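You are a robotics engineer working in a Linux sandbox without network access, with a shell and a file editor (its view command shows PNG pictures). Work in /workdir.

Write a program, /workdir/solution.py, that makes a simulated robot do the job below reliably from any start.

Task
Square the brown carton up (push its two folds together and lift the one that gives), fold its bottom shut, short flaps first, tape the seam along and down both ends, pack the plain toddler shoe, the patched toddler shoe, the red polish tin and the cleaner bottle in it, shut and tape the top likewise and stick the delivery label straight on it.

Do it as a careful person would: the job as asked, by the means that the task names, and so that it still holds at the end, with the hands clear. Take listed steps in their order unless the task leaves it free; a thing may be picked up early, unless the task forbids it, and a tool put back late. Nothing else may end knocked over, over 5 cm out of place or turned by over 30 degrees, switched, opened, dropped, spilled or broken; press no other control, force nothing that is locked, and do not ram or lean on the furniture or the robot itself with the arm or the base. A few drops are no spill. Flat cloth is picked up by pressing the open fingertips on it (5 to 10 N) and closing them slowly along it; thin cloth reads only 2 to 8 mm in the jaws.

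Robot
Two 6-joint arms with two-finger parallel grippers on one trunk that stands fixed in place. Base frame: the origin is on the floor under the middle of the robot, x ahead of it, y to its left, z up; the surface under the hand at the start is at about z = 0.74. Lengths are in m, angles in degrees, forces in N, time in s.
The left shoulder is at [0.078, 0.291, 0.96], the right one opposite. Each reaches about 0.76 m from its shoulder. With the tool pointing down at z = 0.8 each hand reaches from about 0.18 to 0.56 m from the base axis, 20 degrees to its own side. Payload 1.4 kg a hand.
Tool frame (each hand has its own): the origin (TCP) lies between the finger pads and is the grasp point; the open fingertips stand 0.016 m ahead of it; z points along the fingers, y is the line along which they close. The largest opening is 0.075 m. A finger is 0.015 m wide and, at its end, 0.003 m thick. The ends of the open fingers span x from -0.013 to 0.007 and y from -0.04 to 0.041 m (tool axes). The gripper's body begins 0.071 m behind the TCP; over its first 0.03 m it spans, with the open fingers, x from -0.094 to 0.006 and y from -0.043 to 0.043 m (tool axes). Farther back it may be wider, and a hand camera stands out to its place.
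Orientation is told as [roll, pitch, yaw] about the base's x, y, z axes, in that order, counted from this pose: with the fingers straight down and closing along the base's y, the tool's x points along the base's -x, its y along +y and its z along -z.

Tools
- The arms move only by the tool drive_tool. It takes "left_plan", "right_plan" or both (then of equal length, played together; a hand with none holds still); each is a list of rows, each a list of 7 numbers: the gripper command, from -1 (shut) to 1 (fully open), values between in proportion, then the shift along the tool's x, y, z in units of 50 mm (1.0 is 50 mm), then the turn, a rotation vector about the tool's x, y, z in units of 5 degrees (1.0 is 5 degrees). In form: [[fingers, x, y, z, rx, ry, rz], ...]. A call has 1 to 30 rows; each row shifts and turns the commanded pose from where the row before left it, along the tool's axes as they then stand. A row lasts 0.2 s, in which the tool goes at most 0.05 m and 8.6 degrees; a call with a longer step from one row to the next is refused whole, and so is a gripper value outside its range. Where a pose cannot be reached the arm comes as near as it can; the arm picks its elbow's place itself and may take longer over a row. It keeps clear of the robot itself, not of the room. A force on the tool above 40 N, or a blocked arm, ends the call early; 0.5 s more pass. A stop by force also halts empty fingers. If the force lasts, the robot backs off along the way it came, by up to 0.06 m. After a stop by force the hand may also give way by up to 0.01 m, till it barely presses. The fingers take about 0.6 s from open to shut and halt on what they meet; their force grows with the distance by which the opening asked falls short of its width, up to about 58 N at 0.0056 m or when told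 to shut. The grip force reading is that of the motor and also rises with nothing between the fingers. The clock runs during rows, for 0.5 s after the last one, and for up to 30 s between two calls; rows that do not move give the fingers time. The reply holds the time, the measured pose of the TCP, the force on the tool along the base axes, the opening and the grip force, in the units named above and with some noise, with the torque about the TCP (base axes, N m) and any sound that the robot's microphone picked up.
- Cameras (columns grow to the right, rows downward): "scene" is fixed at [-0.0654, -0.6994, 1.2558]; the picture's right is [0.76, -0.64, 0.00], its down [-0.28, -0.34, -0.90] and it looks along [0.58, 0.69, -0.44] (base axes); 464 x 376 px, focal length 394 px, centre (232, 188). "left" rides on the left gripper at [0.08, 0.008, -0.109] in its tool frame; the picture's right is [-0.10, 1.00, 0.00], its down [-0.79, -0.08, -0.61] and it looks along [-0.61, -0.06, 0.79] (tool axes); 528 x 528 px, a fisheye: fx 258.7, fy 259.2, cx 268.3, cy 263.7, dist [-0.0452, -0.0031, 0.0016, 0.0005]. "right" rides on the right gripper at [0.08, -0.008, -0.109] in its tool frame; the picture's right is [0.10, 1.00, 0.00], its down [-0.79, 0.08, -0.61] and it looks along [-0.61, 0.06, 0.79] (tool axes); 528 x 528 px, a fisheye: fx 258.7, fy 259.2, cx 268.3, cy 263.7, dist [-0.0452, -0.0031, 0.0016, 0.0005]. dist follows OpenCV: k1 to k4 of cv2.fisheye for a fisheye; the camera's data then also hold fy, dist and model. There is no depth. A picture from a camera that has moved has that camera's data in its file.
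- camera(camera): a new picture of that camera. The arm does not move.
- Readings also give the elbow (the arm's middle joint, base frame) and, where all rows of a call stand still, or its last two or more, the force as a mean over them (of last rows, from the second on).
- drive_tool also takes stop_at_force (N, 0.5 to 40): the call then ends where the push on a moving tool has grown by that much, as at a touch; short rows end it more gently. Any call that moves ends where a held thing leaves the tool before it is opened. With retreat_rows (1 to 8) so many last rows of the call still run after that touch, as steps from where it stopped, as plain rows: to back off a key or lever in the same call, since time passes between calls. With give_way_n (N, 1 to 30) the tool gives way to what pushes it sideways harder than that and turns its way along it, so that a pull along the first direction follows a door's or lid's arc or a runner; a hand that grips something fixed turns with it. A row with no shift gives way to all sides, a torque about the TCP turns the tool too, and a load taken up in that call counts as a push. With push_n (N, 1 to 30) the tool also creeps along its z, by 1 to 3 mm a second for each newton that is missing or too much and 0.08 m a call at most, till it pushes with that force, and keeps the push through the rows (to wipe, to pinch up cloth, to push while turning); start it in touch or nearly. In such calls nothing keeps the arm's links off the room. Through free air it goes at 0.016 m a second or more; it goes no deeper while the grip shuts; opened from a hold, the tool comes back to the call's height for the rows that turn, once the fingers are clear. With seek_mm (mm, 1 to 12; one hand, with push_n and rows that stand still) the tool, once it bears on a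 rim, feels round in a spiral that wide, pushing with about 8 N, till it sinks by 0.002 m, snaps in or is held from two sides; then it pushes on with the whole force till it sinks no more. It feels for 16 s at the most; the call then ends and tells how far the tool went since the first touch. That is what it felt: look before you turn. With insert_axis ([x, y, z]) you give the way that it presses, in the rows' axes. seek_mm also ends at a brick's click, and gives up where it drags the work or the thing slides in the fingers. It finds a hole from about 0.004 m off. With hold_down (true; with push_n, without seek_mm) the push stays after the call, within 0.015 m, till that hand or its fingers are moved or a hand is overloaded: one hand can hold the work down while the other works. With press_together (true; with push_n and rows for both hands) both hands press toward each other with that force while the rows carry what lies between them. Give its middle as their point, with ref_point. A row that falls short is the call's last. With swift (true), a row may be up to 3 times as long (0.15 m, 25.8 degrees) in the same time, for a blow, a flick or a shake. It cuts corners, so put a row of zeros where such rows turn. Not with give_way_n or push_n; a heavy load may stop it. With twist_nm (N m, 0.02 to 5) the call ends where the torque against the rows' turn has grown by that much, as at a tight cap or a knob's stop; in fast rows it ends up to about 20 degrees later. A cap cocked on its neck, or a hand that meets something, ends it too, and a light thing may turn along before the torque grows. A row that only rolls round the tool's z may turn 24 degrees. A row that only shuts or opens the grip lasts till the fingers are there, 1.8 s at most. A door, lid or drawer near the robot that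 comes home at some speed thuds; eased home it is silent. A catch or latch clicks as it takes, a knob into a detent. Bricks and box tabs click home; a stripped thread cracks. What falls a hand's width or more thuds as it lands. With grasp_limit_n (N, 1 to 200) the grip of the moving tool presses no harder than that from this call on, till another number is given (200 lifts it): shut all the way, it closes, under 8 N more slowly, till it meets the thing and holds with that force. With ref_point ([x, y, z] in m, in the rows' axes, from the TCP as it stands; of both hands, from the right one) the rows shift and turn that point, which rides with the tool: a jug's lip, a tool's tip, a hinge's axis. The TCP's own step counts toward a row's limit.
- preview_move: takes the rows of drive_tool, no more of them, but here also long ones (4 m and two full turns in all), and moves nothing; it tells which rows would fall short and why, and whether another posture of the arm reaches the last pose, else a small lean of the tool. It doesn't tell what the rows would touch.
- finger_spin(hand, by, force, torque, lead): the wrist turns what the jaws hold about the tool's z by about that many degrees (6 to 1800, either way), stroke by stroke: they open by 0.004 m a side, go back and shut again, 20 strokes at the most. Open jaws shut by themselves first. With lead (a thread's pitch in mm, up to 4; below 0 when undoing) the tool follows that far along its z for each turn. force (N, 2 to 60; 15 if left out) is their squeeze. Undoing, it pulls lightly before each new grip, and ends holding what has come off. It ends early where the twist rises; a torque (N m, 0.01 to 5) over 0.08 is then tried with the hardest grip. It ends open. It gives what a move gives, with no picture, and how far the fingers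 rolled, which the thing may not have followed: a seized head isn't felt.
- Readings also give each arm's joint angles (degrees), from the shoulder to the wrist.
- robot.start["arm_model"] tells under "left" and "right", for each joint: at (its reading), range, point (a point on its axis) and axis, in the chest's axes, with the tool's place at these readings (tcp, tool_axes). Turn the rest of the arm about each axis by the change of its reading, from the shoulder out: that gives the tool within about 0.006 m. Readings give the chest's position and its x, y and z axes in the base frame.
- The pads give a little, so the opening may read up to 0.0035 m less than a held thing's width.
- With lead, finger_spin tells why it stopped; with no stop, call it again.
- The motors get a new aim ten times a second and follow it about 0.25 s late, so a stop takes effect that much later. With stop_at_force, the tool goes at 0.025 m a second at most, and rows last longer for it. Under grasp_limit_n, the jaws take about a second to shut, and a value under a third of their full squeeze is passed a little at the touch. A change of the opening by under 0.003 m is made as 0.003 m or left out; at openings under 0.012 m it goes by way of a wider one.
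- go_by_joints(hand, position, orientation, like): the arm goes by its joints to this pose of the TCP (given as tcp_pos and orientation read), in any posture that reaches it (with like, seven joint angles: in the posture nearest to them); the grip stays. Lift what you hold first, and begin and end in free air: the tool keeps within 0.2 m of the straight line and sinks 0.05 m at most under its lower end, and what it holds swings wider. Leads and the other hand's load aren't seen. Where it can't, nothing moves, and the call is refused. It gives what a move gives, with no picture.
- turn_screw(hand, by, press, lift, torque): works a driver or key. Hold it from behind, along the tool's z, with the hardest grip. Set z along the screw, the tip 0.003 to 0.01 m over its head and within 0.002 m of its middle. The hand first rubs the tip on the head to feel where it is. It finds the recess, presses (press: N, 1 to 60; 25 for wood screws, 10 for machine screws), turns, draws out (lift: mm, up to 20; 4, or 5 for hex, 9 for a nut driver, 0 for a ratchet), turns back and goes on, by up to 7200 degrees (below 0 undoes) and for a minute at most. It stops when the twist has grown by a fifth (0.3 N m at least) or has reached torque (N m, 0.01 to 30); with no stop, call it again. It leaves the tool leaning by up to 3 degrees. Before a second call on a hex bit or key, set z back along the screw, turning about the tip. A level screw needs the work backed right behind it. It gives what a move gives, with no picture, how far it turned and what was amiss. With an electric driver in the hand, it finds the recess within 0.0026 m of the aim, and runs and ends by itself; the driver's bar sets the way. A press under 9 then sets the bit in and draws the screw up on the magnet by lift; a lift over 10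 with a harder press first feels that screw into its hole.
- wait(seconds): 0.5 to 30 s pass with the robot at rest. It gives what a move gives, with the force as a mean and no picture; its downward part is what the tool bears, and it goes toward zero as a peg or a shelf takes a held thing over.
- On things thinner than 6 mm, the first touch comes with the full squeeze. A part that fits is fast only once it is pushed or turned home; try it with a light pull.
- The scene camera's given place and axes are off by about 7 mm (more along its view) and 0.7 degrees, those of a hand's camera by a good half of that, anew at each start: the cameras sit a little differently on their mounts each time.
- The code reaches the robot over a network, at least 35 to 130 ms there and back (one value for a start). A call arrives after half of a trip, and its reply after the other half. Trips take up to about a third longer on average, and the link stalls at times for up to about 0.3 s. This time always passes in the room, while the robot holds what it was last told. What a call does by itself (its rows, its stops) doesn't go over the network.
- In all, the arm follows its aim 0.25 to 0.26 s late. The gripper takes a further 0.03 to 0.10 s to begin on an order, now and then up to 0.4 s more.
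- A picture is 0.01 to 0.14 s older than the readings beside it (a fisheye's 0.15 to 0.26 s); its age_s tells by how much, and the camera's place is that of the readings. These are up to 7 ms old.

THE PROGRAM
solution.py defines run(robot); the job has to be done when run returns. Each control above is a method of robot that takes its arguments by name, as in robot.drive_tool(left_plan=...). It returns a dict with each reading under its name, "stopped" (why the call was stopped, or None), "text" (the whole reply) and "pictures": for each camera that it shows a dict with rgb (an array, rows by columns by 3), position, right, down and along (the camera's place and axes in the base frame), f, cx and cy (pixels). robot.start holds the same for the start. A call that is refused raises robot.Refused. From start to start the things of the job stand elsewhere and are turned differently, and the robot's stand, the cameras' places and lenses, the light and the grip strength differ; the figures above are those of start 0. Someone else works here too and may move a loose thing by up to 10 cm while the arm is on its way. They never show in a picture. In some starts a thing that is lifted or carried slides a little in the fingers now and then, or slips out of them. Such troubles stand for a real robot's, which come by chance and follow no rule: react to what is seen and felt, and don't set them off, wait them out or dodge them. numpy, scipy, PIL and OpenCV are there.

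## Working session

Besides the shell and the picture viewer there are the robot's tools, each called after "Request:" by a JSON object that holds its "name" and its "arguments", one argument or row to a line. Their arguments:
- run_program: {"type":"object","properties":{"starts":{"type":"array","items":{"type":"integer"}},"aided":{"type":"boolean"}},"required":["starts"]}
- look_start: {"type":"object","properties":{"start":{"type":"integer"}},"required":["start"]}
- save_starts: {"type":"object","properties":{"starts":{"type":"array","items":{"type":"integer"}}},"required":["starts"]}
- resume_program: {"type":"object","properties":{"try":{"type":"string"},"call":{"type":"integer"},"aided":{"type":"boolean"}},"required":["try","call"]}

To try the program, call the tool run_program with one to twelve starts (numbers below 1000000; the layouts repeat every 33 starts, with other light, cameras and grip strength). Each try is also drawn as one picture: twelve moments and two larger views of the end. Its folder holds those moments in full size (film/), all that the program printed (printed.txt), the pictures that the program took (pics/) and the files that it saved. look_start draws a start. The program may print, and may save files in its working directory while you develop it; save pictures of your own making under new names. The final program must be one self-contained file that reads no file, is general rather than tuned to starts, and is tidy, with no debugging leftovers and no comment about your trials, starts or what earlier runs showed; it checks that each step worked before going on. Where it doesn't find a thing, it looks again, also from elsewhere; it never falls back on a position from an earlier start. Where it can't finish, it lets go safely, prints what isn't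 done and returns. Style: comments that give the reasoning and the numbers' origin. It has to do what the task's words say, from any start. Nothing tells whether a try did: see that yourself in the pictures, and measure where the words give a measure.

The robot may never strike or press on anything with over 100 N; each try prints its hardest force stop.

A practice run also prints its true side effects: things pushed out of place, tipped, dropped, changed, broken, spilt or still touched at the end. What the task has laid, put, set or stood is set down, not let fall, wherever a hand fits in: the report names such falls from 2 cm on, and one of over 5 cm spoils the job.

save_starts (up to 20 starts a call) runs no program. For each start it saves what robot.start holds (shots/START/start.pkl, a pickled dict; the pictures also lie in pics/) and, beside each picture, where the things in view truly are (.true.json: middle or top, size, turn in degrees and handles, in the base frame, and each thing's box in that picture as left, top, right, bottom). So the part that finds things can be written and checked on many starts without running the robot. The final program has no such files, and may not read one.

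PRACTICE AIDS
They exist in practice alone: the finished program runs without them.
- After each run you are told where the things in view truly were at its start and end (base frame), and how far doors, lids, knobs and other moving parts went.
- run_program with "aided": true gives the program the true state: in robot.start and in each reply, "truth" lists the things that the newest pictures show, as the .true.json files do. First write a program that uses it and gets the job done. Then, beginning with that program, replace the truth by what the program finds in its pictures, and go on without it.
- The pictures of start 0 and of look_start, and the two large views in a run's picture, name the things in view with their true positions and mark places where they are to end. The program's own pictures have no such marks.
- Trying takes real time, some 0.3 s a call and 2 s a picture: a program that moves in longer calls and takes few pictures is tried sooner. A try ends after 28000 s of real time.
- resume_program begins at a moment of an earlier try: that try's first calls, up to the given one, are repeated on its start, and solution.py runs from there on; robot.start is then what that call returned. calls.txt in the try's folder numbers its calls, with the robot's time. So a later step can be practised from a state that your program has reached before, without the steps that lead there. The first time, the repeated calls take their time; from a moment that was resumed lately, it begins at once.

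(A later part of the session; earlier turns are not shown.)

```bash
cd /workdir; cat exp_pack.py; sed -n '/^def exp/,$p' runs/063_start0/solution.py | cut -c1-220; grep -n "shoe" runs/063_start0/log.txt | head -20; grep -ohE " o[0-9]+" runs/062_start0/log.txt | uniq | tr -d '\n'; echo;  sed -n '/^def exp/,$p' runs/066_start0/solution.py | cut -c1-220; grep -E "^#(2[0-9]|3[0-9]|4[0-9]|5[0-9])|touch" runs/023_start0/log.txt | cut -c1-200 | head -5; head -24 runs/023_start0/log.txt | cut -c1-210
```

```text
def exp(spy, rig):
    spy.verbose = False; spy.expect = ((0.406, -0.293), 99)
    box = level((0.406, -0.293), 99); carton_block(rig, box, 0.205)
    for n in GOODS: good_block(rig, n, true_good(spy, n))
    rig.blocks["feeder"] = (Pose((0.58,0.185,0.777)), vec(0.07,0.055,0.04))
    rig.travel("right", parked("right"))
    stage = level((0.42, -0.06), 10); X = vec(1, 0, 0)
    def look(n):
        if "Fake" in type(spy.robot).__name__: return stage
        spy.camera(camera="left"); show(spy, n, stage); return true_good(spy, n)
    def P(s, f, z, tilt, r): return tipped(vec(s, f, z), rot(X, -tilt) @ r)
    n = "plain toddler shoe"; fetch(spy, rig, n, stage); r = leaning(7, 0)
    put_in(spy, rig, n, box, look(n), P(-0.03, -0.019, 0.026, 28, r), [P(-0.01, -0.04, 0.25, 28, r), P(-0.01, -0.05, 0.08, 28, r), P(-0.004, -0.06, 0.042, 28, r), P(0.002, -0.068, 0.034, 28, r)], 0.016)
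    rig.travel("right", parked("right"))
    n = "patched toddler shoe"; fetch(spy, rig, n, stage); r = leaning(0, 0)
    put_in(spy, rig, n, box, look(n), P(-0.03, -0.017, 0.028, 0, r), [P(-0.01, 0.0, 0.255, 8, r), P(-0.01, 0.01, 0.08, 4, r), P(-0.004, 0.02, 0.045, 2, r), P(0.002, 0.028, 0.036, 1, r)], 0.02)
    rig.travel("right", parked("right"))
    n = "red polish tin"; fetch(spy, rig, n, stage); src = Pose(look(n).p, rot_z(0)); r = leaning(180, 35)
    put_in(spy, rig, n, box, src, P(0.003, 0, 0.008, 0, leaning(0, 35)), [P(-0.068, 0, 0.235, 7, r), P(-0.068, 0, 0.08, 7, r), P(-0.072, -0.002, 0.03, 7, r), P(-0.075, -0.002, 0.019, 7, r)], 0.068)
    rig.travel("right", parked("right"))
    n = "cleaner bottle"; fetch(spy, rig, n, stage); src = Pose(look(n).p, rot_z(20)); r = leaning(180, 0)
    put_in(spy, rig, n, box, src, P(-0.006, 0, 0.048, 0, leaning(0, 0)), [P(0.004, -0.01, 0.275, 14, r), P(0.004, 0, 0.13, 4, r), P(0.004, 0, 0.07, 0, r), P(0.004, 0, 0.057, 0, r)], 0.052)
    rig.travel("right", parked("right"))
    spy.verbose = True; spy.camera(camera="scene")
    a = rig.aim["right"].shifted(vec(0.005, 0, 0))
    if "Fake" not in type(spy.robot).__name__:
        r = spy.go_by_joints(hand="right", position=a.p.tolist(), orientation=to_rpy(a.r).tolist()); log(a.p, r["right_tcp_pos"], r["clock"], r["text"][-300:])
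def exp(spy, rig):
    spy.verbose = False; h = "left"
    fake = "Fake" in type(spy.robot).__name__
    for n, side in (("plain toddler shoe", 1), ("patched toddler shoe", -1), ("patched toddler shoe", 1)):
        for x, z, tilt in ((-0.036, 0.018, 0), (-0.044, 0.018, 0), (-0.04, 0.018, 15), (-0.04, 0.022, 25)):
            at = true_good(spy, n)
            grip = tipped(vec(x, side * (0.019 + tilt * 0.0001), z), rot(vec(1,0,0), side * tilt) @ leaning(0, 0))
            G = at @ grip; out = -0.05 * G.r[:, 2]
            if margin(h, [G, G.shifted(out)]) < 0: log("skip"); continue
            rig.fingers(left=0.028); rig.travel(h, G.shifted(out)); rig.settle(h, times=1)
            rig.move(speed=0.05, rest=1, left=G); miss = at.local(rig.pose(h).at(FINGERTIP)) - at.local(G.at(FINGERTIP)); f = rig.force(h)
            if not fake: spy.camera(camera=h)
            log(n[:3], side, x, z, tilt, "miss", np.round(1000 * miss), np.round(f)); show(spy, n, at)
            rig.fingers(left=0, grasp_limit_n=35, rows=6)
            rig.move(speed=0.08, rest=2, left=G.shifted(0.04 * UP)); log("   open", rig.opening(h))
            if not fake: spy.camera(camera=h)
            show(spy, n, rig.pose(h) @ grip.inverse())
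            rig.move(speed=0.05, rest=1, left=G.shifted(0.001 * UP)); rig.fingers(left=0.02); rig.move(speed=0.08, left=G.shifted(out))
            if not fake: spy.camera(camera=h)
            show(spy, n, at)
7:    plain toddler shoe [ 0.  0. 21.] 0 0
12:    plain toddler shoe [ 6.  5. 25.] 5 12
17:    plain toddler shoe [ 5. -0. 21.] 4 0
24:    plain toddler shoe [ 0.  0. 21.] 0 0
29:    plain toddler shoe [-1.  1. 25.] 0 14
34:    plain toddler shoe [-0. -2. 21.] -2 0
41:    plain toddler shoe [ 0.  0. 21.] 0 1
46:    plain toddler shoe [ 2.  4. 19.] 2 2
51:    plain toddler shoe [ 5.  6. 21.] 1 0
58:    plain toddler shoe [ 1. -0. 21.] 0 0
63:    plain toddler shoe [ -8.  10. -17.] 7 0
68:    plain toddler shoe [-14.  13.  21.] -2 0
75:    patched toddler shoe [ 0.  0. 21.] 0 0
80:    patched toddler shoe [ 5. -2. 21.] -6 12
85:    patched toddler shoe [ 7. -2. 21.] -5 0
92:    patched toddler shoe [ 0.  0. 21.] 0 0
97:    patched toddler shoe [-1.  2. 21.] 0 12
102:    patched toddler shoe [-0.  3. 21.] 1 0
109:    patched toddler shoe [ 1.  0. 21.] 0 1
114:    patched toddler shoe [ 0. -1. 19.] -2 0
 o40 o30 o3 o30 o3 o16 o30 o3 o0 o30 o3 o20 o74 o57 o75 o74 o57 o68 o75 o36 o75 o36 o52
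def exp(spy, rig):
    fake = "Fake" in type(spy.robot).__name__
    rig.fingers(left=0.03, right=0.03, grasp_limit_n=200, rows=1)
    if not fake: rig.anchor("left"); rig.anchor("right")
    box = level((0.411, -0.289), 100); W = level((0.41, -0.175), 122); spy.expect = ((0.42, -0.17), 122)
    shift_carton(spy, rig, box, W, 0.198)
    rig.travel("right", parked("right"))
    box = true_box(spy)
    fold_short(spy, rig, box, 0.110)
    box = true_box(spy)
    fold_long(spy, rig, box, 0.114)
    spy.expect = ((0.43, -0.17), 130)
    box = true_box(spy)
    if abs(heading(box.r[:,0]) - 125) > 16: return
    G2 = Pose((0.385, -0.617, 0.769), rot_z(35))
    retake_gun(spy, rig, G2)
    tape_seam(spy, rig, box, 0.116)
    lay_gun(spy, rig, G2); rig.travel("right", parked("right"))
    spy.camera(camera="scene"); spy.camera(camera="right")
touch left [ 0.4868 -0.002   0.7407]
touch right [ 0.4475 -0.4433  0.7396]
#20 t33 R[0.46, -0.385, 0.881] F[-1, -13, 2] o0 e[-3, -35, 10]  lew=2 riw=2
#21 t35 R[0.466, -0.311, 0.904] F[-5, -4, 2] o0 e[-2, -11, 5]  lew=66.2 riw=66.2
#1 t2 L[0.295, 0.16, 1.003] F[-1, 0, 0] o0 e[0, 0, 0] R[0.26, -0.085, 1.004] F[-1, 0, -1] o0 e[0, 0, 0]  lew=2 riw=2
#2 t5 L[0.488, 0.009, 0.819] F[-6, 1, 0] o0 e[-1, 2, 2] R[0.454, -0.438, 0.816] F[5, -2, -2] o0 e[-1, 3, -1]  lew=2 riw=2
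#3 t6 L[0.488, 0.007, 0.772] F[-1, 0, 1] o0 e[-1, -1, 3] R[0.456, -0.439, 0.77] F[-3, 2, 2] o0 e[1, 1, 2]  lew=2 riw=2
#4 t7 L[0.489, 0.007, 0.768] F[-8, 3, 2] o0 e[-1, -1, 1] R[0.455, -0.44, 0.768] F[-2, 2, 1] o0 e[1, 1, 1]  lew=2 riw=2
#5 t8 L[0.49, 0.008, 0.768] F[-8, 2, 2] o0 e[0, 0, 0] R[0.453, -0.441, 0.766] F[4, 0, -2] o0 e[0, 2, -1]  lew=2 riw=2
#6 t10 L[0.49, 0.007, 0.756] F[3, -2, 1] o0 e[-1, -1, 13] stopped in row 10 (left hand): the force on the tool changed by as much as was asked; the commanded pose now l  lew=2 riw=2
touch left [ 0.4868 -0.002   0.7407]
#7 t14 R[0.454, -0.442, 0.756] F[-1, 0, 1] o0 e[1, 0, 13] stopped in row 13 (right hand): the force on the tool changed by as much as was asked; the commanded pose now   lew=2 riw=2
touch right [ 0.4475 -0.4433  0.7396]
#8 t16 L[0.489, -0.002, 0.756] F[-5, 2, 1] o0 e[-1, 2, 1] R[0.454, -0.443, 0.757] F[3, 0, -2] o0 e[0, -1, -2]  lew=2 riw=2
#9 cam scene  lew=2 riw=2
#10 t17 R[0.455, -0.434, 0.756] F[4, -3, 1] o0 e[0, -4, -1]  lew=2 riw=2
    2 0 None
#11 t19 R[0.454, -0.422, 0.756] F[5, -4, 0] o0 e[0, -7, -1]  lew=2 riw=2
    2 5 None
#12 t20 R[0.454, -0.419, 0.766] F[1, -3, -2] o0 e[0, -5, -3]  lew=2 riw=2
    8 5 None
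#13 t22 R[0.455, -0.417, 0.783] F[-1, -2, -2] o0 e[0, -7, -1]  lew=2 riw=2
    14 5 None
#14 t23 R[0.455, -0.416, 0.785] F[-3, -4, 0] o0 e[1, -13, 0]  lew=2 riw=2
    14 8 None
#15 t24 R[0.454, -0.414, 0.784] F[2, -8, -1] o0 e[0, -19, 0]  lew=2 riw=2
    14 11 None
#16 t26 R[0.454, -0.412, 0.784] F[-1, -7, 0] o0 e[0, -26, -1]  lew=2 riw=2
```

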